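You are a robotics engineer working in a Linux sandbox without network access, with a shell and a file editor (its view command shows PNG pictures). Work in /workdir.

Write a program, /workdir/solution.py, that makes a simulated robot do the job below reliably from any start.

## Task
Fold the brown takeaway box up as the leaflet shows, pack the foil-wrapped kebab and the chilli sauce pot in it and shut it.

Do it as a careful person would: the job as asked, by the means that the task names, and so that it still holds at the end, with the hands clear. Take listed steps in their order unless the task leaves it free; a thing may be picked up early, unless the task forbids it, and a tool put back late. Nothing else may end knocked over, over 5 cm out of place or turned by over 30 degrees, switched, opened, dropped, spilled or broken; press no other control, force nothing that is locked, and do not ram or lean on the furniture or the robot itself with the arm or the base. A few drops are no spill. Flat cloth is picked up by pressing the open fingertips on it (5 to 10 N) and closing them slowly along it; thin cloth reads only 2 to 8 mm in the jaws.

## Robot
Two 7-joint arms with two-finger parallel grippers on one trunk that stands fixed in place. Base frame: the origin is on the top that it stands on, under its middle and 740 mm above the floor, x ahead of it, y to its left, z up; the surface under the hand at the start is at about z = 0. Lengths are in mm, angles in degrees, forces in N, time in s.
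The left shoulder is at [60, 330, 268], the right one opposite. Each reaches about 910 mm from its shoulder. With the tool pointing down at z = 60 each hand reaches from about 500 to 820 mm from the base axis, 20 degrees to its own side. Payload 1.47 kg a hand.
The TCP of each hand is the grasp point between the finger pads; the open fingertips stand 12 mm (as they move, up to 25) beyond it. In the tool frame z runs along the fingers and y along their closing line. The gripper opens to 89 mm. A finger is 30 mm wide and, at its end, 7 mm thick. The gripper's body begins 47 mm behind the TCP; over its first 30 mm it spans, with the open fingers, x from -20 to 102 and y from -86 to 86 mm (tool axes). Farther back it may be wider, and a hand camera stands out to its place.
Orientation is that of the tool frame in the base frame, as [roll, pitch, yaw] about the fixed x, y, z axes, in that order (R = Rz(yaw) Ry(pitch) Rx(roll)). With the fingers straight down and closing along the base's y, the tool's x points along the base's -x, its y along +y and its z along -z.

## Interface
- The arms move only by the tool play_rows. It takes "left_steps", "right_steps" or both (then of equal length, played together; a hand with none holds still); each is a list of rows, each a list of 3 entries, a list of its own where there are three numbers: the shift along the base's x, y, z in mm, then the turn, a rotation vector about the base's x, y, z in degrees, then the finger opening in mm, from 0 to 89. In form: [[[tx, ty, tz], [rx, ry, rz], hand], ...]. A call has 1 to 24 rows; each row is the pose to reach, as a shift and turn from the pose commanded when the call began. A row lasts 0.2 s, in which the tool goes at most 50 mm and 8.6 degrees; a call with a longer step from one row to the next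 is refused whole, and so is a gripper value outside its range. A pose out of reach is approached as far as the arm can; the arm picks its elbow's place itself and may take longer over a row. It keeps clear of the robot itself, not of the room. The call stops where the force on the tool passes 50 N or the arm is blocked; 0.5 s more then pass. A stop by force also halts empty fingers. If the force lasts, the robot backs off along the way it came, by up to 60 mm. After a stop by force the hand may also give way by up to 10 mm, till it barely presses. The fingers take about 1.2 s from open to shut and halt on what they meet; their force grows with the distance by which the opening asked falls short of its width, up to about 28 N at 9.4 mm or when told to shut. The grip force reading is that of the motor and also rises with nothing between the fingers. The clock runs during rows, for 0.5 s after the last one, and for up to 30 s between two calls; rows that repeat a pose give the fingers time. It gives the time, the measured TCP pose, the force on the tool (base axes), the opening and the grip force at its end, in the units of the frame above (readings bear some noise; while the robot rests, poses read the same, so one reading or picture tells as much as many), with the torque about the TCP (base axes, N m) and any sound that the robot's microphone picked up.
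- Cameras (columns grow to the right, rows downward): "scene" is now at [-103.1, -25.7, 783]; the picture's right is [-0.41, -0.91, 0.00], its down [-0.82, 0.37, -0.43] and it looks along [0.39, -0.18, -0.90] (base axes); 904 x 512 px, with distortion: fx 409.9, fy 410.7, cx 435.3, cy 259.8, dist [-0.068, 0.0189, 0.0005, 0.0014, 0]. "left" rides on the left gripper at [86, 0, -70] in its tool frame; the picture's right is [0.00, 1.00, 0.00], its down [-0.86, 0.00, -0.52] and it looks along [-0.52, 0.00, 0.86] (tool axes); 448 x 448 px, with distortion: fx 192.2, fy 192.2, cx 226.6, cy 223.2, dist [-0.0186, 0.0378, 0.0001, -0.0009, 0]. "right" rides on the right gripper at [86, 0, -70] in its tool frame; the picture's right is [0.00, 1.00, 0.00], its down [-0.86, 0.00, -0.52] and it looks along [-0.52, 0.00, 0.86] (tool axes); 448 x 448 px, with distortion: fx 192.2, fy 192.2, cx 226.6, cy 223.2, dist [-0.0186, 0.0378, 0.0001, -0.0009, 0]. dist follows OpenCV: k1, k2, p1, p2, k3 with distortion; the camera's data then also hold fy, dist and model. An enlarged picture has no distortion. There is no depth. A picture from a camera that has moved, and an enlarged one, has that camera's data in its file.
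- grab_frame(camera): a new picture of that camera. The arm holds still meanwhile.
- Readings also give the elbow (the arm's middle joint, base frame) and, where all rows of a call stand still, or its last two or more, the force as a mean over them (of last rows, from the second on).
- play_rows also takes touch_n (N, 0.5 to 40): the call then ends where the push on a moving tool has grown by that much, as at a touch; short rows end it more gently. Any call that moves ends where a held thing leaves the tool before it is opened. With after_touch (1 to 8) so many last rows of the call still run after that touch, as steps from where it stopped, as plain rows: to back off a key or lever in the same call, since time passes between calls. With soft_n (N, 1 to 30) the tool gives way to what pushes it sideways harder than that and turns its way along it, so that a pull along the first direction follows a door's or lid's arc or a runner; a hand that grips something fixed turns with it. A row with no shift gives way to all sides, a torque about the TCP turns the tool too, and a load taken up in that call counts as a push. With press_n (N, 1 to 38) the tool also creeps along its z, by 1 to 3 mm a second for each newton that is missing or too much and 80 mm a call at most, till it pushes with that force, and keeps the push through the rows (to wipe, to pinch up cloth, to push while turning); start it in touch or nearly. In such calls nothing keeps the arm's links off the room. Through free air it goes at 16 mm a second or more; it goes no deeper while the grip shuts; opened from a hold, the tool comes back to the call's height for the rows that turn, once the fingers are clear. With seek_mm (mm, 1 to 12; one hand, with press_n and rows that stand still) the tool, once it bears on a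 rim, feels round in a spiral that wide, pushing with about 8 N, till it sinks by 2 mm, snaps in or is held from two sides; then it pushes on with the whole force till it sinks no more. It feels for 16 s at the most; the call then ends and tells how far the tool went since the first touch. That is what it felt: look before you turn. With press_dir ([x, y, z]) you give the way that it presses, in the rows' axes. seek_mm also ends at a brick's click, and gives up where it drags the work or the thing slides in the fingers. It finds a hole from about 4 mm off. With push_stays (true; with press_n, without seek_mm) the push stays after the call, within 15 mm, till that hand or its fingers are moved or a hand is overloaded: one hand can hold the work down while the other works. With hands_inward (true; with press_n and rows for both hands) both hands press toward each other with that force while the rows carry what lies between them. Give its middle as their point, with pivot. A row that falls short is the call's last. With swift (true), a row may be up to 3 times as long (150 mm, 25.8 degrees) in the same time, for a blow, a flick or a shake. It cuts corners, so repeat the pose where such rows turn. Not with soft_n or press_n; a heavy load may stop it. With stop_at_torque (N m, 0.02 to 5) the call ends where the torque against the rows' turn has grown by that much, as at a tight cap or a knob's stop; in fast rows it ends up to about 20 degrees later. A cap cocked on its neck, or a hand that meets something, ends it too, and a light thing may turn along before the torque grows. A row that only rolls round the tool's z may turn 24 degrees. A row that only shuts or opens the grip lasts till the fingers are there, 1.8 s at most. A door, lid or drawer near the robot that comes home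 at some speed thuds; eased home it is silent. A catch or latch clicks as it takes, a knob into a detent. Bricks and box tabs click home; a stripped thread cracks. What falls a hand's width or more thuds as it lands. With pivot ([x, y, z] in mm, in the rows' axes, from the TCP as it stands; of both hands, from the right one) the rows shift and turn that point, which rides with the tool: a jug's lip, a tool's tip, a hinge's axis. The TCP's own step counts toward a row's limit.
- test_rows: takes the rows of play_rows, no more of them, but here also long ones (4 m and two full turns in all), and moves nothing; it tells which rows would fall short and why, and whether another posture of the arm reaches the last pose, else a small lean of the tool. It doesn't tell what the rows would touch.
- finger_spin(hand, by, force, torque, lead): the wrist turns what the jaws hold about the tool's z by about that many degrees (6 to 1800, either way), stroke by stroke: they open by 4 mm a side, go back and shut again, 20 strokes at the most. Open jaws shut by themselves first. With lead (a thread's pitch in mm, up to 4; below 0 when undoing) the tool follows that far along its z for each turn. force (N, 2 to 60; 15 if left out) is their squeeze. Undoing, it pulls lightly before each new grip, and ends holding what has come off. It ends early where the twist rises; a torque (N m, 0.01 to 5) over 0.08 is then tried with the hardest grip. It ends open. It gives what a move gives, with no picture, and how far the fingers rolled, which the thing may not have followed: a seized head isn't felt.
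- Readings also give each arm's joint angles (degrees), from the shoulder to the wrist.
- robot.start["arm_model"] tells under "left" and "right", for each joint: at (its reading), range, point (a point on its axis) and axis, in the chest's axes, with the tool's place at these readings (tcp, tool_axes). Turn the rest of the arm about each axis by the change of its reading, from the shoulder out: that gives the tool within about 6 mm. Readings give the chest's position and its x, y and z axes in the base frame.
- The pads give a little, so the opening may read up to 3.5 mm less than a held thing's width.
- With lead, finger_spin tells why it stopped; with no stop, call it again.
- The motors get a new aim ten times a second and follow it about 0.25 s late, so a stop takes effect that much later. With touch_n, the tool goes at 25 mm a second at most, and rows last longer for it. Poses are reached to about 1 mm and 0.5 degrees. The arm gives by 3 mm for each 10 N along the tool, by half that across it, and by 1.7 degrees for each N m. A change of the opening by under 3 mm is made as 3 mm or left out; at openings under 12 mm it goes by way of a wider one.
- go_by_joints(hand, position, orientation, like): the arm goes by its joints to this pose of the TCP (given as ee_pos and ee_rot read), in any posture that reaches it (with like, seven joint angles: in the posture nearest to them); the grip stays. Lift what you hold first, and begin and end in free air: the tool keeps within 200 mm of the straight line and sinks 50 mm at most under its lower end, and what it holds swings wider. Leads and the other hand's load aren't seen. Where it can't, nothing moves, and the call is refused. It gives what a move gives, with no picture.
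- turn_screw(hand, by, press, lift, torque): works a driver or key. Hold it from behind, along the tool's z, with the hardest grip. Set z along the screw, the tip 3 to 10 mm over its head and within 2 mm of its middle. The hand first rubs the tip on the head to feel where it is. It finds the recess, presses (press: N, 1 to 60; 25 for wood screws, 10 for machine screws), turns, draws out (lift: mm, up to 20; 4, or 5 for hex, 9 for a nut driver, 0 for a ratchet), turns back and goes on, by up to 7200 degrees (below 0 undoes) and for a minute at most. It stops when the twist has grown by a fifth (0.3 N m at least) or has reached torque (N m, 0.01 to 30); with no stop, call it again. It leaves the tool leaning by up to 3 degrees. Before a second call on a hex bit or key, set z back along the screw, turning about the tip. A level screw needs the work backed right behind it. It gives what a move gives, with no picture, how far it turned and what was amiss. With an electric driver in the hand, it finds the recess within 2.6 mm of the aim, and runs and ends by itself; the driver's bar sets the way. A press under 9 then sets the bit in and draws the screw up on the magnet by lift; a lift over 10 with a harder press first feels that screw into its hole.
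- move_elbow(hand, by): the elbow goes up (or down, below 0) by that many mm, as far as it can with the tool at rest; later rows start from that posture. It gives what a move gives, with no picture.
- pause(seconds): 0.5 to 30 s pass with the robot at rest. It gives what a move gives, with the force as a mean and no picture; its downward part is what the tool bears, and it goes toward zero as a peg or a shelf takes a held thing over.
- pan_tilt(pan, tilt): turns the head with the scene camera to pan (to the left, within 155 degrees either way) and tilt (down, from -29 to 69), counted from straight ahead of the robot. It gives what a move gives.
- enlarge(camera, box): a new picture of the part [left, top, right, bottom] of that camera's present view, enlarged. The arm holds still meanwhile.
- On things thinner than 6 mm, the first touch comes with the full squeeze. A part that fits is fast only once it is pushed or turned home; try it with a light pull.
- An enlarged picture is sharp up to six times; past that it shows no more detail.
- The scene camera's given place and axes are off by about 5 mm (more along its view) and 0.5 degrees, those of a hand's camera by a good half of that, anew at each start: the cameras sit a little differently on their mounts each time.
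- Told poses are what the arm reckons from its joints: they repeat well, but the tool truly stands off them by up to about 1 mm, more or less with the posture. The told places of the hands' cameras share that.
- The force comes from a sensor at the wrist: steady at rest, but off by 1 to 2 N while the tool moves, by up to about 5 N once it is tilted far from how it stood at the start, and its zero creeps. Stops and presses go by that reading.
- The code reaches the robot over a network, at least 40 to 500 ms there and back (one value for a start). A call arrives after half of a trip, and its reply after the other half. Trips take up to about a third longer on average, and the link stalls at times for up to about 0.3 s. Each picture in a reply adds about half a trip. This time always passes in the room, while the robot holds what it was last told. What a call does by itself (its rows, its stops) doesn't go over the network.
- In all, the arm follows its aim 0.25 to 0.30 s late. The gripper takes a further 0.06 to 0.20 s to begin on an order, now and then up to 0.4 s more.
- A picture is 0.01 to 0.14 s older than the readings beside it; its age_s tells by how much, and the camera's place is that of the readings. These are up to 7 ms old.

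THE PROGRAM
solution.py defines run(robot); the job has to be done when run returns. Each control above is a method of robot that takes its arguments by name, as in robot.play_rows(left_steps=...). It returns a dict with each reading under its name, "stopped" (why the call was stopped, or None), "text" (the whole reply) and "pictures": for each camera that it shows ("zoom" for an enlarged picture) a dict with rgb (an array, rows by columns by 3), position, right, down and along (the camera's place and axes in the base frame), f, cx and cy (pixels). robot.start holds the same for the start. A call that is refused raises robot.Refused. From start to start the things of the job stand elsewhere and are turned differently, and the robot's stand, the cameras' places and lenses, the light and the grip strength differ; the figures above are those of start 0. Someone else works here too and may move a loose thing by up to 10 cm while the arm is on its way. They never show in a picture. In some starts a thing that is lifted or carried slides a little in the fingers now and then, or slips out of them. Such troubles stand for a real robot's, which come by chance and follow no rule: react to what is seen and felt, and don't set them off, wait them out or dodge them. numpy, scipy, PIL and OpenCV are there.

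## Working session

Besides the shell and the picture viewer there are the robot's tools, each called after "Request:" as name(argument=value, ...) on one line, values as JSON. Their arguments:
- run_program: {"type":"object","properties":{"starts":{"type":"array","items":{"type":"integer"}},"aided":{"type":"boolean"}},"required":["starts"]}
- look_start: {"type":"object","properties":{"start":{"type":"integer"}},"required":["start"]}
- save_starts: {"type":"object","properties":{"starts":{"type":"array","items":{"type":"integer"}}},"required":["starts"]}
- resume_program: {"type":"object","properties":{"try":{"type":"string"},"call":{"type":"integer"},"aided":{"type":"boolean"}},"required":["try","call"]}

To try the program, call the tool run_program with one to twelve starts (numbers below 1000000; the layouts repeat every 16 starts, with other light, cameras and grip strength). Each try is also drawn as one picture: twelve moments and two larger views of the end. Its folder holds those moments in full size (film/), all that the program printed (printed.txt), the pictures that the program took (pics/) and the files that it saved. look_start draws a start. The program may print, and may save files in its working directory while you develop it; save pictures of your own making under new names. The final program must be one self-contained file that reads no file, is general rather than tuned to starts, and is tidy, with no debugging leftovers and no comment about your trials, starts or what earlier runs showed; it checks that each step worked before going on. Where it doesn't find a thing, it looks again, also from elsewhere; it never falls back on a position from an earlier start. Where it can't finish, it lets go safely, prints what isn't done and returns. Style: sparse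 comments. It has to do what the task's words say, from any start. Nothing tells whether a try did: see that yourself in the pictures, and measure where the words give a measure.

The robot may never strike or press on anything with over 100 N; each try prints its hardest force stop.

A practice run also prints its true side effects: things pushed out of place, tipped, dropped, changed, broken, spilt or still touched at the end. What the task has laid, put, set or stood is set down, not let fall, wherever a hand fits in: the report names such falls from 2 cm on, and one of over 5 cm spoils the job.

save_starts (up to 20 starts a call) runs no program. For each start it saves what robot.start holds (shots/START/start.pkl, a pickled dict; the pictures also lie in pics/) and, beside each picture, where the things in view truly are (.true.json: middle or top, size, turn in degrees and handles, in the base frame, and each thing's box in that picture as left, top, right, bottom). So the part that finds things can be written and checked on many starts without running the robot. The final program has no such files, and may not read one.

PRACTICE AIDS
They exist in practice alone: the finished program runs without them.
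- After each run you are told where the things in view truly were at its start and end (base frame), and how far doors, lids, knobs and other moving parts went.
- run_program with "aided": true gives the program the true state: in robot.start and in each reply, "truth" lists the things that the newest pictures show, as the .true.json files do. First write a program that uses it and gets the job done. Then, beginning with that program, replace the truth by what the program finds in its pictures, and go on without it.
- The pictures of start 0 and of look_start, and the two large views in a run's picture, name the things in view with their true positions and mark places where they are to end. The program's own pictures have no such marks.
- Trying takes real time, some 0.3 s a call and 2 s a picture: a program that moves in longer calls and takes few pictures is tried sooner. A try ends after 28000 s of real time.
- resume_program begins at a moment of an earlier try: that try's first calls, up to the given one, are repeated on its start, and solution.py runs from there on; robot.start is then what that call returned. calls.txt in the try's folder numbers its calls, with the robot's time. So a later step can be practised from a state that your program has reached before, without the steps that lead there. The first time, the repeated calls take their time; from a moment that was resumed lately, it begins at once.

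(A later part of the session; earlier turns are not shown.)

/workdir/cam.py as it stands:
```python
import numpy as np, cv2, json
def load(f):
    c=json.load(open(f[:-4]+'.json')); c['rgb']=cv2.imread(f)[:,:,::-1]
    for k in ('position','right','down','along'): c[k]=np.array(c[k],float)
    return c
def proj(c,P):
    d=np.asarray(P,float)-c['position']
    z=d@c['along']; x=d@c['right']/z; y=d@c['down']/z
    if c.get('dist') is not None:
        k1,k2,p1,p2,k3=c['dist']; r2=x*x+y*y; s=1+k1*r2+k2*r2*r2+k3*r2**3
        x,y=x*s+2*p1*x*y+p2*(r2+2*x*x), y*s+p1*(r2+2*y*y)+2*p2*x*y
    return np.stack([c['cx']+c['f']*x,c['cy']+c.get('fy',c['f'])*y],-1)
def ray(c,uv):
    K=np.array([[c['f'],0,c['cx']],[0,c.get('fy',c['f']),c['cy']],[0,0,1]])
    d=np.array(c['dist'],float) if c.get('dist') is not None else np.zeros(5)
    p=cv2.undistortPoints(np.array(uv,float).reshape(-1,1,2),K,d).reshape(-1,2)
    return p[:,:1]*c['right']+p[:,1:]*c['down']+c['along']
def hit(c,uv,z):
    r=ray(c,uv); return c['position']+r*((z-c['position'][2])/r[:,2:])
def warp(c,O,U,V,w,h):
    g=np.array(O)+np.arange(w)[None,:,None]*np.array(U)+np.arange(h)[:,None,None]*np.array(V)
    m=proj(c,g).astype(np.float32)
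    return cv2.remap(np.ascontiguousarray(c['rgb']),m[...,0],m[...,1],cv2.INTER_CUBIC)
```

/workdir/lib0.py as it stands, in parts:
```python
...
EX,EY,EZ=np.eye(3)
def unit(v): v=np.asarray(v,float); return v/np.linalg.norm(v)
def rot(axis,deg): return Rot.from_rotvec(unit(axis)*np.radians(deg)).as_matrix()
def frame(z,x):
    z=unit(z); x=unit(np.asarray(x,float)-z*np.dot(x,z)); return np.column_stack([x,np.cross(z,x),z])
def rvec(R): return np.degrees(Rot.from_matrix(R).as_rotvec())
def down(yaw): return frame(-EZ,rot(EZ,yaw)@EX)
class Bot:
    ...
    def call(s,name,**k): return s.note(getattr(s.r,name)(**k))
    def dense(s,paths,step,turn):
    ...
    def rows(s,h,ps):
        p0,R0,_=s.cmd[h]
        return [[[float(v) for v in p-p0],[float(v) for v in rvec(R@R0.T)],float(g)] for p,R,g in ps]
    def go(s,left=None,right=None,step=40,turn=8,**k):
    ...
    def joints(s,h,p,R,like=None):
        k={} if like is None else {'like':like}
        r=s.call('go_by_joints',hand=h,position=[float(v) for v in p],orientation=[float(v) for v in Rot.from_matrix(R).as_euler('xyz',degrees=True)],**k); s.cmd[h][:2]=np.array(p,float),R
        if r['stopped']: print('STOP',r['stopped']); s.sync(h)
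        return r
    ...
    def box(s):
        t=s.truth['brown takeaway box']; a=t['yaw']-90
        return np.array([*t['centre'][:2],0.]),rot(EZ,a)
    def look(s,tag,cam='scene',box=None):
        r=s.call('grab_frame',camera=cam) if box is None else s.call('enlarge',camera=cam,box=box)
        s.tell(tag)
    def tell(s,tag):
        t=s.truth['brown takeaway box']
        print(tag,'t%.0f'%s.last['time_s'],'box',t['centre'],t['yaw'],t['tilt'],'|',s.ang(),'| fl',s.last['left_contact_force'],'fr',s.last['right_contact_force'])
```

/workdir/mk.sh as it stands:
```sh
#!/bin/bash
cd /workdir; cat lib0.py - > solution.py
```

Request:
resume_program(try="008_start1", call=12, aided=true)

```text
start 1: the program ran to its end; ended at 38 s after 13 calls; force stops 0; side effects: tk box is still touched; tk box front is still touched; picture: runs/010_start1/film.png
truly, at the start (base frame, mm): brown takeaway box middle [207.0, 136.0, 1.0], turned 91.0 degrees; foil-wrapped kebab middle [280.0, -190.0, 15.0], turned 116.0 degrees; brown takeaway box inside top [203.0, 136.0, 2.0], turned 91.0 degrees; chilli sauce pot middle [213.0, 473.0, 14.0], turned -95.0 degrees; pickle pot middle [85.0, 490.0, 14.0], turned 90.0 degrees; brown takeaway box left front ear middle [302.0, 12.0, 1.0], turned to -0.0 degrees (shut 90.0, open 0.0); brown takeaway box front wall middle [300.0, 139.0, 1.0], turned to 0.0 degrees (shut 90.0, open 0.0); brown takeaway box left outer wall middle [210.0, 6.0, 1.0], turned to 0.0 degrees (shut 90.0, open 0.0); brown takeaway box left wall top middle [211.0, -27.0, 1.0], turned to 0.0 degrees (shut 90.0, open 0.0); garlic sauce pot middle [285.0, 490.0, 14.0], turned 90.0 degrees; brown takeaway box left inner wall middle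 [212.0, -59.0, 1.0], turned to 0.0 degrees (shut 90.0, open 0.0); brown takeaway box right front ear middle [295.0, 266.0, 1.0], turned to -0.0 degrees (shut 90.0, open 0.0); brown takeaway box right outer wall middle [203.0, 267.0, 1.0], turned to 0.0 degrees (shut 90.0, open 0.0); brown takeaway box left back ear middle [118.0, 7.0, 1.0], turned to 0.0 degrees (shut 90.0, open 0.0); brown takeaway box back wall middle [113.0, 134.0, 1.0], turned to -0.0 degrees (shut 90.0, open 0.0); brown takeaway box right wall top middle [203.0, 300.0, 1.0], turned to 0.0 degrees (shut 90.0, open 0.0)
truly, at the end (base frame, mm): brown takeaway box middle [278.0, 78.0, 1.0], turned 88.0 degrees; foil-wrapped kebab middle [283.0, -204.0, 15.0], turned 118.0 degrees; brown takeaway box inside top [274.0, 78.0, 2.0], turned 88.0 degrees; brown takeaway box left outer wall middle [274.0, -53.0, 1.0], turned to 0.0 degrees (shut 90.0, open 0.0); brown takeaway box right front ear middle [369.0, 202.0, 18.0], turned to 0.0 degrees (shut 90.0, open 0.0); brown takeaway box front wall middle [365.0, 75.0, 19.0], turned to 37.6 degrees (shut 90.0, open 0.0); brown takeaway box back wall middle [185.0, 81.0, 1.0], turned to 0.0 degrees (shut 90.0, open 0.0); brown takeaway box left back ear middle [182.0, -46.0, 1.0], turned to 0.0 degrees (shut 90.0, open 0.0); brown takeaway box left wall top middle [273.0, -85.0, 1.0], turned to 0.0 degrees (shut 90.0, open 0.0); brown takeaway box left front ear middle [360.0, -51.0, 18.0], turned to 0.1 degrees (shut 90.0, open 0.0); brown takeaway box left inner wall middle [272.0, -117.0, 1.0], turned to -0.1 degrees (shut 90.0, open 0.0); brown takeaway box right outer wall middle [283.0, 209.0, 1.0], turned to 0.0 degrees (shut 90.0, open 0.0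); brown takeaway box right wall top middle [284.0, 241.0, 1.0], turned to -0.0 degrees (shut 90.0, open 0.0); brown takeaway box lid middle [93.0, 84.0, 1.0], turned to -0.0 degrees (shut 90.0, open 0.0); brown takeaway box left lid wing middle [87.0, -31.0, 1.0], turned to 0.1 degrees (shut 90.0, open 0.0); brown takeaway box right inner wall middle [285.0, 273.0, 1.0], turned to 0.0 degrees (shut 90.0, open 0.0)
truly, parts that move: brown takeaway box left front ear turns from 90 (shut) to 0 (open) degrees: -0 at the start, -0 to 0.1 on the way, 0.1 at the end; brown takeaway box front wall turns from 90 (shut) to 0 (open) degrees: 0 at the start, 0 to 37.6 on the way, 37.6 at the end; brown takeaway box left outer wall turns from 90 (shut) to 0 (open) degrees: 0 at the start, 0 to 0 on the way, 0 at the end; brown takeaway box left wall top turns from 90 (shut) to 0 (open) degrees: 0 at the start, 0 to 0 on the way, 0 at the end; brown takeaway box left inner wall turns from 90 (shut) to 0 (open) degrees: 0 at the start, -0.1 to 0 on the way, -0.1 at the end; brown takeaway box right front ear turns from 90 (shut) to 0 (open) degrees: -0 at the start, -0 to -0 on the way, 0 at the end; brown takeaway box right outer wall turns from 90 (shut) to 0 (open) degrees: 0 at the start, 0 to 0 on the way, 0 at the end; brown takeaway box left back ear turns from 90 (shut) to 0 (open) degrees: 0 at the start, 0 to 0 on the way, 0 at the end
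s t24 box [281.0, 76.0, 1.0] 87.0 0 |  | fl [0.1, 0.0, 0.2] fr [-0.5, -2.0, 9.4]
hold t25 box [281.0, 76.0, 1.0] 87.0 0 |  | fl [0.1, 0.1, 0.3] fr [-3.0, -6.4, 20.0]
139 t27 box [281.0, 76.0, 1.0] 87.0 0 |  | fl [0.3, 0.1, 0.0] fr [-3.1, -6.1, 20.2]
138 t28 box [281.0, 77.0, 1.0] 87.0 0 |  | fl [1.7, 0.1, 0.1] fr [-2.8, -6.2, 19.9]
137 t29 box [281.0, 77.0, 1.0] 87.0 0 |  | fl [3.2, 0.5, 0.1] fr [-2.8, -5.7, 19.9]
136 t30 box [280.0, 77.0, 1.0] 87.0 0 |  | fl [5.3, 1.9, 0.1] fr [-2.6, -5.7, 19.7]
lift5 t31 box [280.0, 77.0, 1.0] 87.0 0 | front=5 | fl [4.9, 1.7, -0.7] fr [-3.0, -5.5, 20.0]
lift10 t32 box [280.0, 77.0, 1.0] 87.0 0 | front=10 | fl [4.6, 1.7, -1.1] fr [-2.8, -5.5, 19.5]
lift20 t34 box [279.0, 78.0, 1.0] 88.0 0 | front=16 | fl [3.2, 1.5, -1.8] fr [-3.5, -4.4, 19.3]
lift30 t36 box [279.0, 78.0, 1.0] 88.0 0 | front=26 | fl [4.3, 1.2, -0.9] fr [-3.3, -3.9, 19.1]
lift40 t38 box [278.0, 78.0, 1.0] 88.0 0 | front=38 | fl [4.8, 1.9, 0.6] fr [-3.7, -4.0, 19.4]
lifted t38 box [278.0, 78.0, 1.0] 88.0 0 | front=38 | fl [4.8, 1.9, 0.6] fr [-3.7, -4.0, 19.4]
```

```bash
cd /workdir; tail -3 runs/010_start1/calls.txt; ./mk.sh <<'EOF'
def run(robot):
    b=Bot(robot); b.look('s','left')
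    C,B=b.box(); X=B[:,0]
    P=lambda x,y,z:C+B@[x,y,z]
    def th():
        b.look('','left')
    for a in (50,60):
        b.go(left=[(P(63.5+15+59.5*np.cos(np.radians(a)),70,17+59.5*np.sin(np.radians(a))),None)],step=3); b.tell(a)
    b.go(left=[(P(140,70,66),None)],step=5); b.tell('free')
    for a in (75,90,105,120):
        x=63.5+15+59.5*np.cos(np.radians(a)) if a<=90 else 63.5+15+40/np.tan(np.radians(a))
        b.go(left=[(P(x,70,65),None)],step=3); b.tell(a)
        b.go(left=[(P(x+35,70,65),None)],step=5); b.tell('free')
    b.call('pause',seconds=20); b.tell('later')
    b.look('end','left')
EOF
```

```text
23 35.8 s play_rows
24 37.8 s play_rows
25 37.9 s grab_frame
```

Request:
resume_program(try="010_start1", call=25, aided=true)

```text
start 1: the program ran to its end; ended at 87 s after 14 calls; force stops 0; side effects: tk box is still touched; picture: runs/011_start1/film.png
truly, at the start (base frame, mm): brown takeaway box middle [207.0, 136.0, 1.0], turned 91.0 degrees; foil-wrapped kebab middle [280.0, -190.0, 15.0], turned 116.0 degrees; brown takeaway box inside top [203.0, 136.0, 2.0], turned 91.0 degrees; chilli sauce pot middle [213.0, 473.0, 14.0], turned -95.0 degrees; pickle pot middle [85.0, 490.0, 14.0], turned 90.0 degrees; brown takeaway box left front ear middle [302.0, 12.0, 1.0], turned to -0.0 degrees (shut 90.0, open 0.0); brown takeaway box front wall middle [300.0, 139.0, 1.0], turned to 0.0 degrees (shut 90.0, open 0.0); brown takeaway box left outer wall middle [210.0, 6.0, 1.0], turned to 0.0 degrees (shut 90.0, open 0.0); brown takeaway box left wall top middle [211.0, -27.0, 1.0], turned to 0.0 degrees (shut 90.0, open 0.0); garlic sauce pot middle [285.0, 490.0, 14.0], turned 90.0 degrees; brown takeaway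 box left inner wall middle [212.0, -59.0, 1.0], turned to 0.0 degrees (shut 90.0, open 0.0); brown takeaway box right front ear middle [295.0, 266.0, 1.0], turned to -0.0 degrees (shut 90.0, open 0.0); brown takeaway box right outer wall middle [203.0, 267.0, 1.0], turned to 0.0 degrees (shut 90.0, open 0.0); brown takeaway box left back ear middle [118.0, 7.0, 1.0], turned to 0.0 degrees (shut 90.0, open 0.0); brown takeaway box back wall middle [113.0, 134.0, 1.0], turned to -0.0 degrees (shut 90.0, open 0.0); brown takeaway box right wall top middle [203.0, 300.0, 1.0], turned to 0.0 degrees (shut 90.0, open 0.0)
truly, at the end (base frame, mm): brown takeaway box middle [278.0, 80.0, 1.0], turned 89.0 degrees; foil-wrapped kebab middle [283.0, -204.0, 15.0], turned 118.0 degrees; brown takeaway box inside top [274.0, 80.0, 2.0], turned 89.0 degrees; brown takeaway box left outer wall middle [276.0, -51.0, 1.0], turned to 0.0 degrees (shut 90.0, open 0.0); brown takeaway box right front ear middle [368.0, 206.0, 14.0], turned to -0.0 degrees (shut 90.0, open 0.0); brown takeaway box front wall middle [368.0, 79.0, 14.0], turned to 26.3 degrees (shut 90.0, open 0.0); brown takeaway box back wall middle [184.0, 81.0, 1.0], turned to 0.0 degrees (shut 90.0, open 0.0); brown takeaway box left back ear middle [184.0, -46.0, 1.0], turned to 0.0 degrees (shut 90.0, open 0.0); brown takeaway box left wall top middle [276.0, -84.0, 1.0], turned to 0.0 degrees (shut 90.0, open 0.0); brown takeaway box right outer wall middle [279.0, 211.0, 1.0], turned to 0.0 degrees (shut 90.0, open 0.0); brown takeaway box left front ear middle [365.0, -48.0, 14.0], turned to 0.1 degrees (shut 90.0, open 0.0); brown takeaway box left inner wall middle [276.0, -115.0, 1.0], turned to -0.1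 degrees (shut 90.0, open 0.0); brown takeaway box right wall top middle [279.0, 243.0, 1.0], turned to -0.0 degrees (shut 90.0, open 0.0); brown takeaway box right inner wall middle [279.0, 275.0, 1.0], turned to -0.0 degrees (shut 90.0, open 0.0); brown takeaway box lid middle [92.0, 81.0, 1.0], turned to -0.0 degrees (shut 90.0, open 0.0); brown takeaway box left lid wing middle [88.0, -34.0, 1.0], turned to 0.1 degrees (shut 90.0, open 0.0)
truly, parts that move: brown takeaway box left front ear turns from 90 (shut) to 0 (open) degrees: -0 at the start, -0 to 0.1 on the way, 0.1 at the end; brown takeaway box front wall turns from 90 (shut) to 0 (open) degrees: 0 at the start, 0 to 58.7 on the way, 26.3 at the end; brown takeaway box left outer wall turns from 90 (shut) to 0 (open) degrees: 0 at the start, 0 to 0 on the way, 0 at the end; brown takeaway box left wall top turns from 90 (shut) to 0 (open) degrees: 0 at the start, 0 to 0 on the way, 0 at the end; brown takeaway box left inner wall turns from 90 (shut) to 0 (open) degrees: 0 at the start, -0.1 to 0 on the way, -0.1 at the end; brown takeaway box right front ear turns from 90 (shut) to 0 (open) degrees: -0 at the start, -0 to -0 on the way, -0 at the end; brown takeaway box right outer wall turns from 90 (shut) to 0 (open) degrees: 0 at the start, 0 to 0 on the way, 0 at the end; brown takeaway box left back ear turns from 90 (shut) to 0 (open) degrees: 0 at the start, 0 to 0 on the way, 0 at the end
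s t38 box [278.0, 78.0, 1.0] 88.0 0 | front=38 | fl [4.9, 2.1, 0.7] fr [-3.7, -3.9, 19.1]
50 t40 box [277.0, 79.0, 1.0] 89.0 0 | front=48 | fl [4.4, -0.8, 1.7] fr [-4.6, -2.8, 18.9]
60 t41 box [277.0, 79.0, 1.0] 89.0 0 | front=59 | fl [2.9, -0.2, 0.9] fr [-4.6, -2.5, 18.8]
free t43 box [277.0, 79.0, 1.0] 89.0 0 | front=26 | fl [0.0, 0.0, 0.0] fr [-4.4, -2.3, 18.8]
75 t47 box [277.0, 79.0, 1.0] 89.0 0 | front=26 | fl [0.1, -0.1, 0.2] fr [-4.2, -2.3, 18.4]
free t49 box [277.0, 79.0, 1.0] 89.0 0 | front=26 | fl [0.1, 0.0, -0.1] fr [-4.1, -2.0, 18.4]
90 t53 box [277.0, 79.0, 1.0] 89.0 0 | front=26 | fl [0.2, -0.2, -0.1] fr [-5.2, -1.7, 20.4]
free t55 box [277.0, 79.0, 1.0] 89.0 0 | front=26 | fl [0.2, 0.0, 0.2] fr [-5.1, -1.5, 20.1]
105 t59 box [277.0, 79.0, 1.0] 89.0 0 | front=26 | fl [0.2, -0.1, 0.1] fr [-4.6, -1.7, 20.0]
free t61 box [277.0, 80.0, 1.0] 89.0 0 | front=26 | fl [0.0, 0.1, -0.1] fr [-4.5, -1.7, 20.2]
120 t64 box [277.0, 80.0, 1.0] 89.0 0 | front=26 | fl [0.3, 0.0, 0.1] fr [-4.8, -1.5, 20.2]
free t66 box [277.0, 80.0, 1.0] 89.0 0 | front=26 | fl [-0.1, 0.1, 0.1] fr [-4.1, -1.4, 20.1]
later t87 box [278.0, 80.0, 1.0] 89.0 0 | front=26 | fl [0.1, 0.1, 0.1] fr [-3.6, -1.5, 19.3]
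end t87 box [278.0, 80.0, 1.0] 89.0 0 | front=26 | fl [0.1, 0.1, 0.1] fr [-3.6, -1.5, 19.3]
```

```bash
cd /workdir; ./mk.sh <<'EOF'
def run(robot):
    b=Bot(robot); b.look('s','left')
    C,B=b.box(); X=B[:,0]
    P=lambda x,y,z:C+B@[x,y,z]
    def pose(a):
        r=np.radians(a)
        if a<=90: return P(63.5+15+59.5*np.cos(r),70,min(17+59.5*np.sin(r),60))
        return P(63.5+15+1/np.sin(r)+zz(a)/np.tan(r),70,24.5+zz(a))
    zz=lambda a: 40*np.sin(np.radians(a))
    for a in (50,60,75,90):
        b.go(left=[(pose(a),None)],step=3); b.tell(a)
    last=90
    for a in (105,120,135,150,165,None):
        p=b.cmd['left'][0]
        b.go(left=[(P(135,70,B.T.dot(p-C)[2]),None)],step=8); b.tell('free')
        if a is None: break
        b.go(left=[(P(135,70,50),None),(pose(90),None)]+[(pose(k),None) for k in range(95,a+1,5)],step=5); b.tell(a)
    b.look('end','left')
EOF
```

```text
(no output)
```

Request:
resume_program(try="010_start1", call=25, aided=true)

```text
start 1: the program ran to its end; ended at 90 s after 21 calls; force stops 0; side effects: tk box is still touched; picture: runs/012_start1/film.png
truly, at the start (base frame, mm): brown takeaway box middle [207.0, 136.0, 1.0], turned 91.0 degrees; foil-wrapped kebab middle [280.0, -190.0, 15.0], turned 116.0 degrees; brown takeaway box inside top [203.0, 136.0, 2.0], turned 91.0 degrees; chilli sauce pot middle [213.0, 473.0, 14.0], turned -95.0 degrees; pickle pot middle [85.0, 490.0, 14.0], turned 90.0 degrees; brown takeaway box left front ear middle [302.0, 12.0, 1.0], turned to -0.0 degrees (shut 90.0, open 0.0); brown takeaway box front wall middle [300.0, 139.0, 1.0], turned to 0.0 degrees (shut 90.0, open 0.0); brown takeaway box left outer wall middle [210.0, 6.0, 1.0], turned to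 0.0 degrees (shut 90.0, open 0.0); brown takeaway box left wall top middle [211.0, -27.0, 1.0], turned to 0.0 degrees (shut 90.0, open 0.0); garlic sauce pot middle [285.0, 490.0, 14.0], turned 90.0 degrees; brown takeaway box left inner wall middle [212.0, -59.0, 1.0], turned to 0.0 degrees (shut 90.0, open 0.0); brown takeaway box right front ear middle [295.0, 266.0, 1.0], turned to -0.0 degrees (shut 90.0, open 0.0); brown takeaway box right outer wall middle [203.0, 267.0, 1.0], turned to 0.0 degrees (shut 90.0, open 0.0); brown takeaway box left back ear middle [118.0, 7.0, 1.0], turned to 0.0 degrees (shut 90.0, open 0.0); brown takeaway box back wall middle [113.0, 134.0, 1.0], turned to -0.0 degrees (shut 90.0, open 0.0); brown takeaway box right wall top middle [203.0, 300.0, 1.0], turned to 0.0 degrees (shut 90.0, open 0.0)
truly, at the end (base frame, mm): brown takeaway box middle [276.0, 80.0, 1.0], turned 90.0 degrees; foil-wrapped kebab middle [283.0, -204.0, 15.0], turned 118.0 degrees; brown takeaway box inside top [272.0, 80.0, 2.0], turned 90.0 degrees; brown takeaway box left outer wall middle [277.0, -51.0, 1.0], turned to 0.0 degrees (shut 90.0, open 0.0); brown takeaway box right front ear middle [352.0, 206.0, 28.0], turned to -17.4 degrees (shut 90.0, open 0.0); brown takeaway box front wall middle [344.0, 80.0, 30.0], turned to 82.3 degrees (shut 90.0, open 0.0); brown takeaway box back wall middle [183.0, 80.0, 1.0], turned to 0.0 degrees (shut 90.0, open 0.0); brown takeaway box left back ear middle [185.0, -47.0, 1.0], turned to 0.0 degrees (shut 90.0, open 0.0); brown takeaway box left wall top middle [277.0, -83.0, 1.0], turned to 0.0 degrees (shut 90.0, open 0.0); brown takeaway box left front ear middle [352.0, -45.0, 28.0], turned to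 -17.4 degrees (shut 90.0, open 0.0); brown takeaway box left inner wall middle [277.0, -115.0, 1.0], turned to -0.1 degrees (shut 90.0, open 0.0); brown takeaway box right outer wall middle [276.0, 211.0, 1.0], turned to 0.0 degrees (shut 90.0, open 0.0); brown takeaway box right wall top middle [276.0, 243.0, 1.0], turned to -0.0 degrees (shut 90.0, open 0.0); brown takeaway box lid middle [91.0, 80.0, 1.0], turned to -0.0 degrees (shut 90.0, open 0.0); brown takeaway box left lid wing middle [88.0, -35.0, 1.0], turned to 0.1 degrees (shut 90.0, open 0.0); brown takeaway box right inner wall middle [276.0, 275.0, 1.0], turned to -0.0 degrees (shut 90.0, open 0.0)
truly, parts that move: brown takeaway box left front ear turns from 90 (shut) to 0 (open) degrees: -0 at the start, -29.8 to 0.1 on the way, -17.4 at the end; brown takeaway box front wall turns from 90 (shut) to 0 (open) degrees: 0 at the start, 0 to 152.3 on the way, 82.3 at the end; brown takeaway box left outer wall turns from 90 (shut) to 0 (open) degrees: 0 at the start, 0 to 0 on the way, 0 at the end; brown takeaway box left wall top turns from 90 (shut) to 0 (open) degrees: 0 at the start, 0 to 0 on the way, 0 at the end; brown takeaway box left inner wall turns from 90 (shut) to 0 (open) degrees: 0 at the start, -0.1 to 0 on the way, -0.1 at the end; brown takeaway box right front ear turns from 90 (shut) to 0 (open) degrees: -0 at the start, -29.8 to -0 on the way, -17.4 at the end; brown takeaway box right outer wall turns from 90 (shut) to 0 (open) degrees: 0 at the start, 0 to 0 on the way, 0 at the end; brown takeaway box left back ear turns from 90 (shut) to 0 (open) degrees: 0 at the start, 0 to 0 on the way, 0 at the end
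s t38 box [278.0, 78.0, 1.0] 88.0 0 | front=38 | fl [4.9, 2.1, 0.7] fr [-3.7, -3.9, 19.1]
50 t40 box [276.0, 80.0, 1.0] 90.0 0 | front=44 | fl [5.9, -0.4, 2.3] fr [-5.1, -3.4, 20.8]
60 t41 box [276.0, 80.0, 1.0] 90.0 0 | front=57 | fl [3.6, 0.0, 1.7] fr [-5.2, -3.5, 21.3]
75 t42 box [276.0, 80.0, 1.0] 90.0 0 | front=73 | fl [2.4, 0.4, 1.0] fr [-5.0, -3.2, 20.5]
90 t44 box [276.0, 80.0, 1.0] 90.0 0 | front=88 | fl [1.8, -0.3, 0.5] fr [-4.9, -3.5, 20.8]
free t46 box [276.0, 80.0, 1.0] 90.0 0 | front=43 | fl [0.3, -0.1, 0.0] fr [-5.0, -3.1, 20.9]
105 t51 box [276.0, 80.0, 1.0] 90.0 0 | front=101 | fl [3.1, -0.2, -0.8] fr [-4.9, -1.9, 20.6]
free t53 box [276.0, 80.0, 1.0] 90.0 0 | front=49 | fl [0.1, 0.0, 0.1] fr [-4.7, -1.9, 20.2]
120 t59 box [276.0, 80.0, 1.0] 90.0 0 | front=119 | fl [2.3, -0.1, 0.6] fr [-4.5, -1.6, 20.0]
free t61 box [276.0, 80.0, 1.0] 90.0 0 | front=58 | fl [0.0, 0.2, 0.0] fr [-4.3, -1.6, 20.1]
135 t67 box [276.0, 80.0, 1.0] 90.0 0 | front=133 | fl [1.9, -0.3, 1.8] fr [-3.9, -1.5, 20.0]
free t70 box [276.0, 80.0, 1.0] 90.0 0 | front=67 | fl [0.2, 0.1, 0.1] fr [-3.8, -1.5, 19.7]
150 t76 box [276.0, 80.0, 1.0] 90.0 0 | Rfrontear=-10 front=144 Lfrontear=-10 | fl [1.8, 0.8, 9.0] fr [-3.7, -1.3, 19.5]
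free t80 box [276.0, 80.0, 1.0] 90.0 0 | front=75 | fl [0.3, 0.2, 0.1] fr [-3.4, -1.5, 19.4]
OFF left 7.6 0.5 
165 t87 box [276.0, 80.0, 1.0] 90.0 0 | Rfrontear=-30 front=152 Lfrontear=-30 | fl [1.2, 1.2, 20.3] fr [-3.6, -1.9, 20.1]
free t90 box [276.0, 80.0, 1.0] 90.0 0 | Rfrontear=-17 front=82 Lfrontear=-17 | fl [0.3, 0.1, 0.2] fr [-3.3, -1.7, 19.6]
end t90 box [276.0, 80.0, 1.0] 90.0 0 | Rfrontear=-17 front=82 Lfrontear=-17 | fl [0.3, 0.1, 0.2] fr [-3.3, -1.7, 19.6]
```

```bash
cd /workdir
cat >> lib0.py <<'EOF'
class Kin:
    def __init__(s,m,chest):
        s.at=np.array(m['at']); s.rng=np.array(m['range']); s.pt=np.array(m['point'])+chest; s.ax=np.array([unit(a) for a in m['axis']])
        s.tcp=np.array(m['tcp'])+chest; s.R=Rot.from_matrix(np.array(m['tool_axes']).T).as_matrix()
    def fk(s,q):
        R=np.eye(3); t=np.zeros(3); P=[]; A=[]
        Rs=Rot.from_rotvec(s.ax*np.radians(np.asarray(q)-s.at)[:,None]).as_matrix()
        for i in range(7):
            P.append(R@s.pt[i]+t); A.append(R@s.ax[i])
            t=t+R@(s.pt[i]-Rs[i]@s.pt[i]); R=R@Rs[i]
        return R@s.tcp+t,R@s.R,np.array(P),np.array(A)
    def ik(s,p,R,q,q3=0,n=60):
        q=np.array(q,float)
        for _ in range(n):
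            a,Ra,P,A=s.fk(q)
            e=np.r_[(p-a)/300,np.radians(rvec(R@Ra.T)),np.radians(q3-q[2])]
            J=np.vstack([np.cross(A,a-P).T/300,A.T,np.eye(7)[2]])
            d=np.linalg.solve(J.T@J+1e-4*np.eye(7),J.T@e); q+=np.degrees(d*min(1,0.4/max(1e-9,np.abs(d).max())))
            if np.abs(e).max()<1e-4: break
        q[6]=(q[6]+180)%360-180
        return q,np.abs(e).max()
    def posture(s,p,R,q3=0):
        d=p-s.pt[0]; az=np.degrees(np.arctan2(d[1],d[0]))*np.sign(s.ax[0][2])
        return s.ik(np.asarray(p,float),R,[az,0,0,120,0,50,0],q3)
def kins(start): return {h:Kin(start['arm_model'][h],np.array(start['chest position'])) for h in ('left','right')}
def jump(b,K,h,p,R,q3=0):
    q,e=K[h].posture(np.array(p,float),R,q3)
    return b.joints(h,p,R,[float(v) for v in q])
EOF
python3 -c "
from lib0 import *
for i in (0,1):
    s=pickle.load(open(f'shots/{i}/start.pkl','rb')); K=kins(s)
    print(K['left'].posture(np.array([330.2,119.8,24.5]),down(180)), K['right'].posture(np.array([380,-150,200.]),down(180)))
"
./mk.sh <<'EOF'
def run(robot):
    b=Bot(robot); K=kins(robot.start)
    def scan(tag,h,path,step=10,turn=8):
        d=b.dense({h:path},step,turn)[h]
        t=robot.test_rows(**{h+'_steps':b.rows(h,d[:24])})['text']
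        import re
        m=re.search(r'row (\d+)',t)
        print(tag,'ok' if not m else (np.round(d[int(m.group(1))-1][0]).tolist(),t[t.find('('):][:70]))
    jump(b,K,'left',[330,250,200],down(0)); b.go(left=[(None,None,0)],right=[([400,-100,200],None,0)])
    jump(b,K,'right',[400,-100,200],down(0))
    b.go(right=[([380,-150,70],None)],left=[([380,250,70],None)])
    for tg in ([180,-270,40],[200,-150,40],[160,-40,40],[100,0,40],[220,-330,40]):
        scan('R%s'%tg,'right',[(tg,None)],step=np.linalg.norm(np.array(tg)-b.cmd['right'][0])/23.9)
    b.go(right=[([330,-60,60],down(-90))],left=[([330,180,60],down(90))])
    scan('backs','left',[([330,-55,60],None)])
    b.go(right=[([330,-60,60],down(0))],left=[([330,180,60],down(0))])
    scan('sides','left',[([330,-55,60],None)])
    b.go(right=[([330,-60,60],rot(EX,20)@down(-90))],left=[([330,150,60],rot(EX,-20)@down(90))])
    print(b.last['left_joint angles'],b.last['right_joint angles'])
    scan('backs tilted','left',[([330,-80,60],None)])
    b.go(left=[([330,250,200],down(0))],right=[([330,-60,150],down(0))])
    b.go(right=[([220,-60,90],frame([-1,0.3,-0.9],EZ))])
    b.look('base','right')
    b.look('base','right',[100,100,350,300])
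EOF
```

```text
(array([ 3.78808491e+01,  2.34146776e+00, -1.28617361e-07,  1.55301235e+02,
        9.75118309e-03,  2.23589939e+01, -1.42123475e+02]), np.float64(2.246738254247912e-05)) (array([ 2.93645448e+01, -1.79304575e+01,  2.87852359e-08,  1.39989120e+02,
        1.90292687e-03,  5.79503985e+01, -1.50633892e+02]), np.float64(2.4213205380063614e-06))
(array([ 3.78762241e+01,  2.37827555e+00, -1.31057367e-07,  1.55314034e+02,
        5.89447426e-03,  2.23097855e+01, -1.42124837e+02]), np.float64(2.2655415889021855e-05)) (array([ 2.93595528e+01, -1.79124430e+01,  2.91015966e-08,  1.40002566e+02,
       -4.43018572e-03,  5.79177573e+01, -1.50644209e+02]), np.float64(2.441935985499059e-06))
```

Request:
resume_program(try="008_start1", call=7)

```text
start 1: the program crashed; ended at 41 s after 18 calls; force stops 0; side effects: none; picture: runs/013_start1/film.png
truly, at the start (base frame, mm): brown takeaway box middle [207.0, 136.0, 1.0], turned 91.0 degrees; foil-wrapped kebab middle [280.0, -190.0, 15.0], turned 116.0 degrees; brown takeaway box inside top [203.0, 136.0, 2.0], turned 91.0 degrees; chilli sauce pot middle [213.0, 473.0, 14.0], turned -95.0 degrees; pickle pot middle [85.0, 490.0, 14.0], turned 90.0 degrees; brown takeaway box left front ear middle [302.0, 12.0, 1.0], turned to -0.0 degrees (shut 90.0, open 0.0); brown takeaway box front wall middle [300.0, 139.0, 1.0], turned to 0.0 degrees (shut 90.0, open 0.0); brown takeaway box left outer wall middle [210.0, 6.0, 1.0], turned to 0.0 degrees (shut 90.0, open 0.0); brown takeaway box left wall top middle [211.0, -27.0, 1.0], turned to 0.0 degrees (shut 90.0, open 0.0); garlic sauce pot middle [285.0, 490.0, 14.0], turned 90.0 degrees; brown takeaway box left inner wall middle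 [212.0, -59.0, 1.0], turned to 0.0 degrees (shut 90.0, open 0.0); brown takeaway box right front ear middle [295.0, 266.0, 1.0], turned to -0.0 degrees (shut 90.0, open 0.0); brown takeaway box right outer wall middle [203.0, 267.0, 1.0], turned to 0.0 degrees (shut 90.0, open 0.0); brown takeaway box left back ear middle [118.0, 7.0, 1.0], turned to 0.0 degrees (shut 90.0, open 0.0); brown takeaway box back wall middle [113.0, 134.0, 1.0], turned to -0.0 degrees (shut 90.0, open 0.0); brown takeaway box right wall top middle [203.0, 300.0, 1.0], turned to 0.0 degrees (shut 90.0, open 0.0)
truly, at the end (base frame, mm): brown takeaway box middle [280.0, 75.0, 1.0], turned 87.0 degrees; foil-wrapped kebab middle [283.0, -204.0, 15.0], turned 118.0 degrees; brown takeaway box inside top [276.0, 76.0, 2.0], turned 87.0 degrees; chilli sauce pot middle [213.0, 473.0, 14.0], turned -95.0 degrees; brown takeaway box left back ear middle [181.0, -46.0, 1.0], turned to 0.0 degrees (shut 90.0, open 0.0); brown takeaway box left outer wall middle [273.0, -55.0, 1.0], turned to 0.0 degrees (shut 90.0, open 0.0); brown takeaway box left wall top middle [271.0, -88.0, 1.0], turned to 0.0 degrees (shut 90.0, open 0.0); brown takeaway box left inner wall middle [269.0, -119.0, 1.0], turned to -0.1 degrees (shut 90.0, open 0.0); brown takeaway box left lid wing middle [86.0, -29.0, 1.0], turned to 0.2 degrees (shut 90.0, open 0.0); brown takeaway box back wall middle [187.0, 81.0, 1.0], turned to 0.0 degrees (shut 90.0, open 0.0); brown takeaway box left front ear middle [365.0, -56.0, 1.0], turned to 0.1 degrees (shut 90.0, open 0.0); brown takeaway box right wall top middle [289.0, 238.0, 1.0], turned to -0.0 degrees (shut 90.0, open 0.0); brown takeaway box right inner wall middle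 [291.0, 270.0, 1.0], turned to 0.0 degrees (shut 90.0, open 0.0); brown takeaway box right outer wall middle [287.0, 206.0, 1.0], turned to 0.0 degrees (shut 90.0, open 0.0); brown takeaway box right front ear middle [379.0, 197.0, 1.0], turned to 0.0 degrees (shut 90.0, open 0.0); brown takeaway box lid middle [94.0, 86.0, 1.0], turned to -0.0 degrees (shut 90.0, open 0.0)
truly, parts that move: brown takeaway box left front ear turns from 90 (shut) to 0 (open) degrees: -0 at the start, -0 to 0.1 on the way, 0.1 at the end; brown takeaway box front wall turns from 90 (shut) to 0 (open) degrees: 0 at the start, 0 to 0.2 on the way, 0.2 at the end; brown takeaway box left outer wall turns from 90 (shut) to 0 (open) degrees: 0 at the start, 0 to 0 on the way, 0 at the end; brown takeaway box left wall top turns from 90 (shut) to 0 (open) degrees: 0 at the start, 0 to 0.1 on the way, 0 at the end; brown takeaway box left inner wall turns from 90 (shut) to 0 (open) degrees: 0 at the start, -0.1 to 0 on the way, -0.1 at the end; brown takeaway box right front ear turns from 90 (shut) to 0 (open) degrees: -0 at the start, -0 to -0 on the way, 0 at the end; brown takeaway box right outer wall turns from 90 (shut) to 0 (open) degrees: 0 at the start, 0 to 0 on the way, 0 at the end; brown takeaway box left back ear turns from 90 (shut) to 0 (open) degrees: 0 at the start, 0 to 0 on the way, 0 at the end
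R[180, -270, 40] ([222.0, -245.0, 46.0], "(row 19: the arm would meet the robot's body; short by 7.0 mm and 0.0 ")
R[200, -150, 40] ok
R[160, -40, 40] ok
R[100, 0, 40] ok
R[220, -330, 40] ([227.0, -322.0, 41.0], '(row 23: joint 4 at its end (1 is at the shoulder); short by 9.0 mm an')
backs ([330.0, 14.0, 60.0], '(row 17: the arm would meet the other arm; short by 5.0 mm and 0.0 deg')
sides ([330.0, 14.0, 60.0], '(row 17: the arm would meet the other arm; short by 7.0 mm and 0.0 deg')
[22.0, -10.4, 7.9, 162.6, 48.2, 25.3, 76.3] [30.6, -1.4, 13.3, 154.3, 49.5, 19.5, 87.9]
backs tilted ok
Traceback (most recent call last):
  File "solution.py", line 129, in run
    b.look('base','right')
    ~~~~~~^^^^^^^^^^^^^^^^
  File "solution.py", line 75, in look
    s.tell(tag)
    ~~~~~~^^^^^
  File "solution.py", line 77, in tell
    t=s.truth['brown takeaway box']
      ~~~~~~~^^^^^^^^^^^^^^^^^^^^^^
KeyError: 'brown takeaway box'
```

```bash
cd /workdir; ls runs/013_start1/pics; python3 -c "
import cv2,glob
f=sorted(glob.glob('runs/013_start1/pics/*right.png'))[-1]
cv2.imwrite('tmp/a.png',cv2.resize(cv2.imread(f),None,fx=2,fy=2,interpolation=cv2.INTER_CUBIC))"
```

```text
010_scene.json
010_scene.png
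031_right.json
031_right.png
```

View /workdir/tmp/a.png

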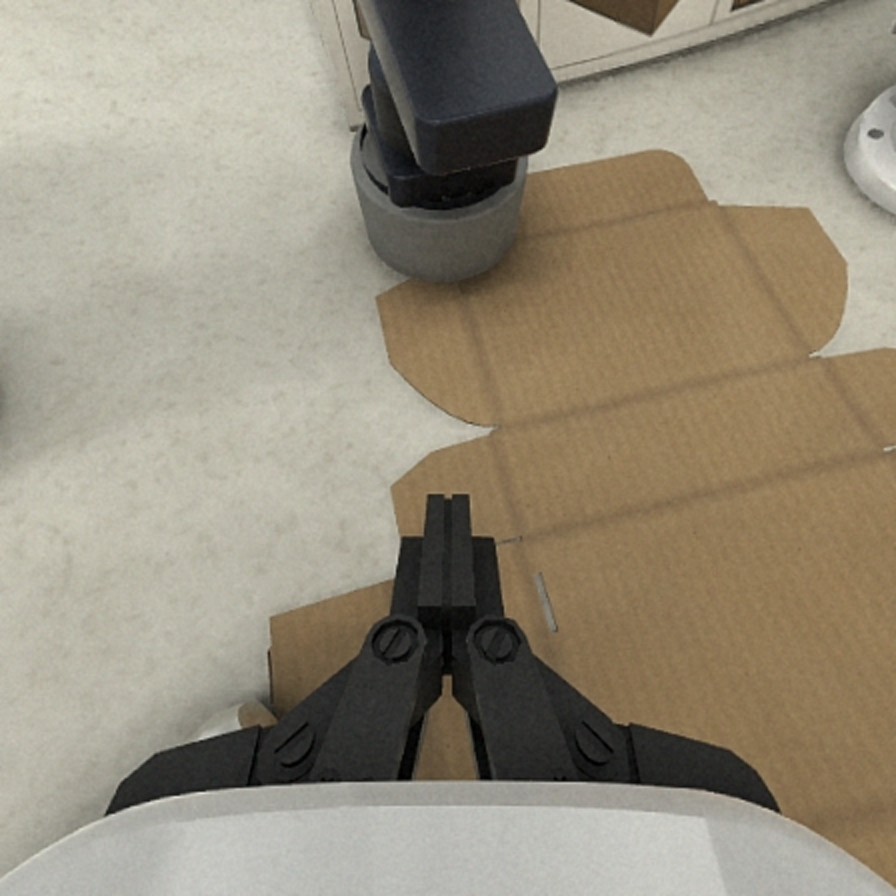

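```bash
cd /workdir; tail -2 runs/012_start1/calls.txt
./mk.sh <<'EOF'
def run(robot):
    b=Bot(robot); K=kins(robot.start); b.look('s','left')
    C,B=b.box()
    P=lambda x,y,z:C+B@[x,y,z]
    b.go(left=[([420,300,200],None)],right=[([257,0,100],None),([400,-250,200],None)])
    jump(b,K,'left',P(72,30,130),down(-90)); b.go(left=[(None,None,30),(P(68,30,50),None),(None,None,0),(None,None,0)])
    b.look('grip'); 
    p0,R0,_=b.cmd['left']; print(b.last['left_joint angles'])
    for a in (-15,-30,-45,-60,-30,0,20,40,60):
        T=rot(EZ,a); b.go(left=[(C+T@(p0-C),T@R0)],step=10,turn=4); b.tell(a); print(b.last['left_wrist_torque'])
        if a in(-45,40): b.look('')
EOF
```

```text
45 89.8 s play_rows
46 89.9 s grab_frame
```

Request:
resume_program(try="012_start1", call=46, aided=true)

```text
start 1: the program ran to its end; ended at 117 s after 16 calls; force stops 0; side effects: tk box front is still touched; picture: runs/014_start1/film.png
truly, at the start (base frame, mm): brown takeaway box middle [207.0, 136.0, 1.0], turned 91.0 degrees; foil-wrapped kebab middle [280.0, -190.0, 15.0], turned 116.0 degrees; brown takeaway box inside top [203.0, 136.0, 2.0], turned 91.0 degrees; chilli sauce pot middle [213.0, 473.0, 14.0], turned -95.0 degrees; pickle pot middle [85.0, 490.0, 14.0], turned 90.0 degrees; brown takeaway box left front ear middle [302.0, 12.0, 1.0], turned to -0.0 degrees (shut 90.0, open 0.0); brown takeaway box front wall middle [300.0, 139.0, 1.0], turned to 0.0 degrees (shut 90.0, open 0.0); brown takeaway box left outer wall middle [210.0, 6.0, 1.0], turned to 0.0 degrees (shut 90.0, open 0.0); brown takeaway box left wall top middle [211.0, -27.0, 1.0], turned to 0.0 degrees (shut 90.0, open 0.0); garlic sauce pot middle [285.0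, 490.0, 14.0], turned 90.0 degrees; brown takeaway box left inner wall middle [212.0, -59.0, 1.0], turned to 0.0 degrees (shut 90.0, open 0.0); brown takeaway box right front ear middle [295.0, 266.0, 1.0], turned to -0.0 degrees (shut 90.0, open 0.0); brown takeaway box right outer wall middle [203.0, 267.0, 1.0], turned to 0.0 degrees (shut 90.0, open 0.0); brown takeaway box left back ear middle [118.0, 7.0, 1.0], turned to 0.0 degrees (shut 90.0, open 0.0); brown takeaway box back wall middle [113.0, 134.0, 1.0], turned to -0.0 degrees (shut 90.0, open 0.0); brown takeaway box right wall top middle [203.0, 300.0, 1.0], turned to 0.0 degrees (shut 90.0, open 0.0)
truly, at the end (base frame, mm): brown takeaway box middle [279.0, 83.0, 1.0], turned 150.0 degrees; foil-wrapped kebab middle [319.0, -225.0, 15.0], turned 100.0 degrees; brown takeaway box inside top [277.0, 80.0, 2.0], turned 150.0 degrees; chilli sauce pot middle [213.0, 473.0, 14.0], turned -95.0 degrees; brown takeaway box front wall middle [311.0, 138.0, 31.0], turned to 90.1 degrees (shut 90.0, open 0.0); brown takeaway box right front ear middle [207.0, 209.0, 29.0], turned to -17.4 degrees (shut 90.0, open 0.0); brown takeaway box right outer wall middle [166.0, 150.0, 1.0], turned to 0.3 degrees (shut 90.0, open 0.0); brown takeaway box right wall top middle [138.0, 166.0, 1.0], turned to -0.0 degrees (shut 90.0, open 0.0); brown takeaway box left front ear middle [423.0, 82.0, 30.0], turned to -17.4 degrees (shut 90.0, open 0.0); brown takeaway box back wall middle [231.0, 3.0, 1.0], turned to -0.0 degrees (shut 90.0, open 0.0); brown takeaway box left outer wall middle [392.0, 17.0, 2.0], turned to 0.0 degrees (shut 90.0, open 0.0); brown takeaway box right inner wall middle [111.0, 182.0, 1.0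], turned to 0.0 degrees (shut 90.0, open 0.0); brown takeaway box right back ear middle [123.0, 68.0, 1.0], turned to 0.3 degrees (shut 90.0, open 0.0); brown takeaway box left wall top middle [420.0, 0.0, 2.0], turned to 0.0 degrees (shut 90.0, open 0.0); brown takeaway box left back ear middle [342.0, -60.0, 2.0], turned to 0.2 degrees (shut 90.0, open 0.0); brown takeaway box left inner wall middle [447.0, -16.0, 2.0], turned to -0.1 degrees (shut 90.0, open 0.0)
truly, parts that move: brown takeaway box left front ear turns from 90 (shut) to 0 (open) degrees: -0 at the start, -29.8 to 0.1 on the way, -17.4 at the end; brown takeaway box front wall turns from 90 (shut) to 0 (open) degrees: 0 at the start, 0 to 152.3 on the way, 90.1 at the end; brown takeaway box left outer wall turns from 90 (shut) to 0 (open) degrees: 0 at the start, 0 to 0.1 on the way, 0 at the end; brown takeaway box left wall top turns from 90 (shut) to 0 (open) degrees: 0 at the start, 0 to 0 on the way, 0 at the end; brown takeaway box left inner wall turns from 90 (shut) to 0 (open) degrees: 0 at the start, -0.1 to 0 on the way, -0.1 at the end; brown takeaway box right front ear turns from 90 (shut) to 0 (open) degrees: -0 at the start, -29.8 to -0 on the way, -17.4 at the end; brown takeaway box right outer wall turns from 90 (shut) to 0 (open) degrees: 0 at the start, 0 to 0.3 on the way, 0.3 at the end; brown takeaway box left back ear turns from 90 (shut) to 0 (open) degrees: 0 at the start, 0 to 0.2 on the way, 0.2 at the end
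s t90 box [276.0, 80.0, 1.0] 90.0 0 | Rfrontear=-17 front=82 Lfrontear=-17 | fl [0.3, 0.1, 0.2] fr [-3.4, -1.7, 19.8]
OFF right 9.8 0.5 
grip t102 box [280.0, 79.0, 1.0] 90.0 0 | Rfrontear=-17 front=90 Lfrontear=-17 | fl [0.1, 0.0, 0.2] fr [-0.1, -0.2, 0.2]
[34.5, 0.0, 3.1, 151.6, 0.3, 28.7, -52.5]
-15 t104 box [280.0, 77.0, 1.0] 75.0 0 | Rfrontear=-17 front=90 Lfrontear=-17 | fl [0.3, 0.3, 0.2] fr [-0.3, -0.1, 0.4]
[-0.05, 0.07, 0.02]
-30 t105 box [279.0, 76.0, 1.0] 60.0 0 | Rfrontear=-17 front=90 Lfrontear=-17 | fl [0.0, 0.3, 0.8] fr [-0.3, 0.0, 0.1]
[-0.09, 0.1, -0.01]
-45 t106 box [278.0, 76.0, 1.0] 45.0 0 | Rfrontear=-17 front=90 Lfrontear=-17 | fl [0.3, -0.1, 0.4] fr [-0.4, 0.0, 0.1]
[0.03, 0.03, 0.01]
 t106 box [278.0, 76.0, 1.0] 45.0 0 | Rfrontear=-17 front=90 Lfrontear=-17 | fl [0.3, -0.1, 0.4] fr [-0.4, 0.0, 0.1]
-60 t108 box [277.0, 75.0, 1.0] 30.0 0 | Rfrontear=-17 front=90 Lfrontear=-17 | fl [0.1, 0.3, 0.2] fr [-0.3, -0.2, 0.0]
[-0.05, 0.1, 0.02]
-30 t110 box [279.0, 77.0, 1.0] 60.0 0 | Rfrontear=-17 front=90 Lfrontear=-17 | fl [0.3, 0.2, 0.0] fr [-0.3, 0.0, 0.0]
[-0.04, 0.06, 0.0]
0 t112 box [281.0, 78.0, 1.0] 90.0 0 | Rfrontear=-17 front=90 Lfrontear=-17 | fl [0.1, 0.1, 0.3] fr [-0.3, -0.3, 0.1]
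[0.0, 0.05, -0.01]
20 t114 box [280.0, 80.0, 1.0] 110.0 0 | Rfrontear=-17 front=90 Lfrontear=-17 | fl [0.2, -0.1, 0.3] fr [-0.1, -0.1, 0.2]
[-0.06, 0.03, 0.02]
40 t116 box [280.0, 82.0, 1.0] 130.0 0 | Rfrontear=-17 front=90 Lfrontear=-17 | fl [0.1, 0.2, 0.1] fr [-0.5, -0.1, 0.1]
[-0.08, 0.03, -0.03]
 t116 box [280.0, 82.0, 1.0] 130.0 0 | Rfrontear=-17 front=90 Lfrontear=-17 | fl [0.1, 0.2, 0.1] fr [-0.5, -0.1, 0.1]
60 t117 box [279.0, 83.0, 1.0] 150.0 0 | Rfrontear=-17 front=90 Lfrontear=-17 | fl [0.1, 0.2, 0.2] fr [-0.1, -0.2, 0.0]
[-0.01, 0.09, -0.08]
```

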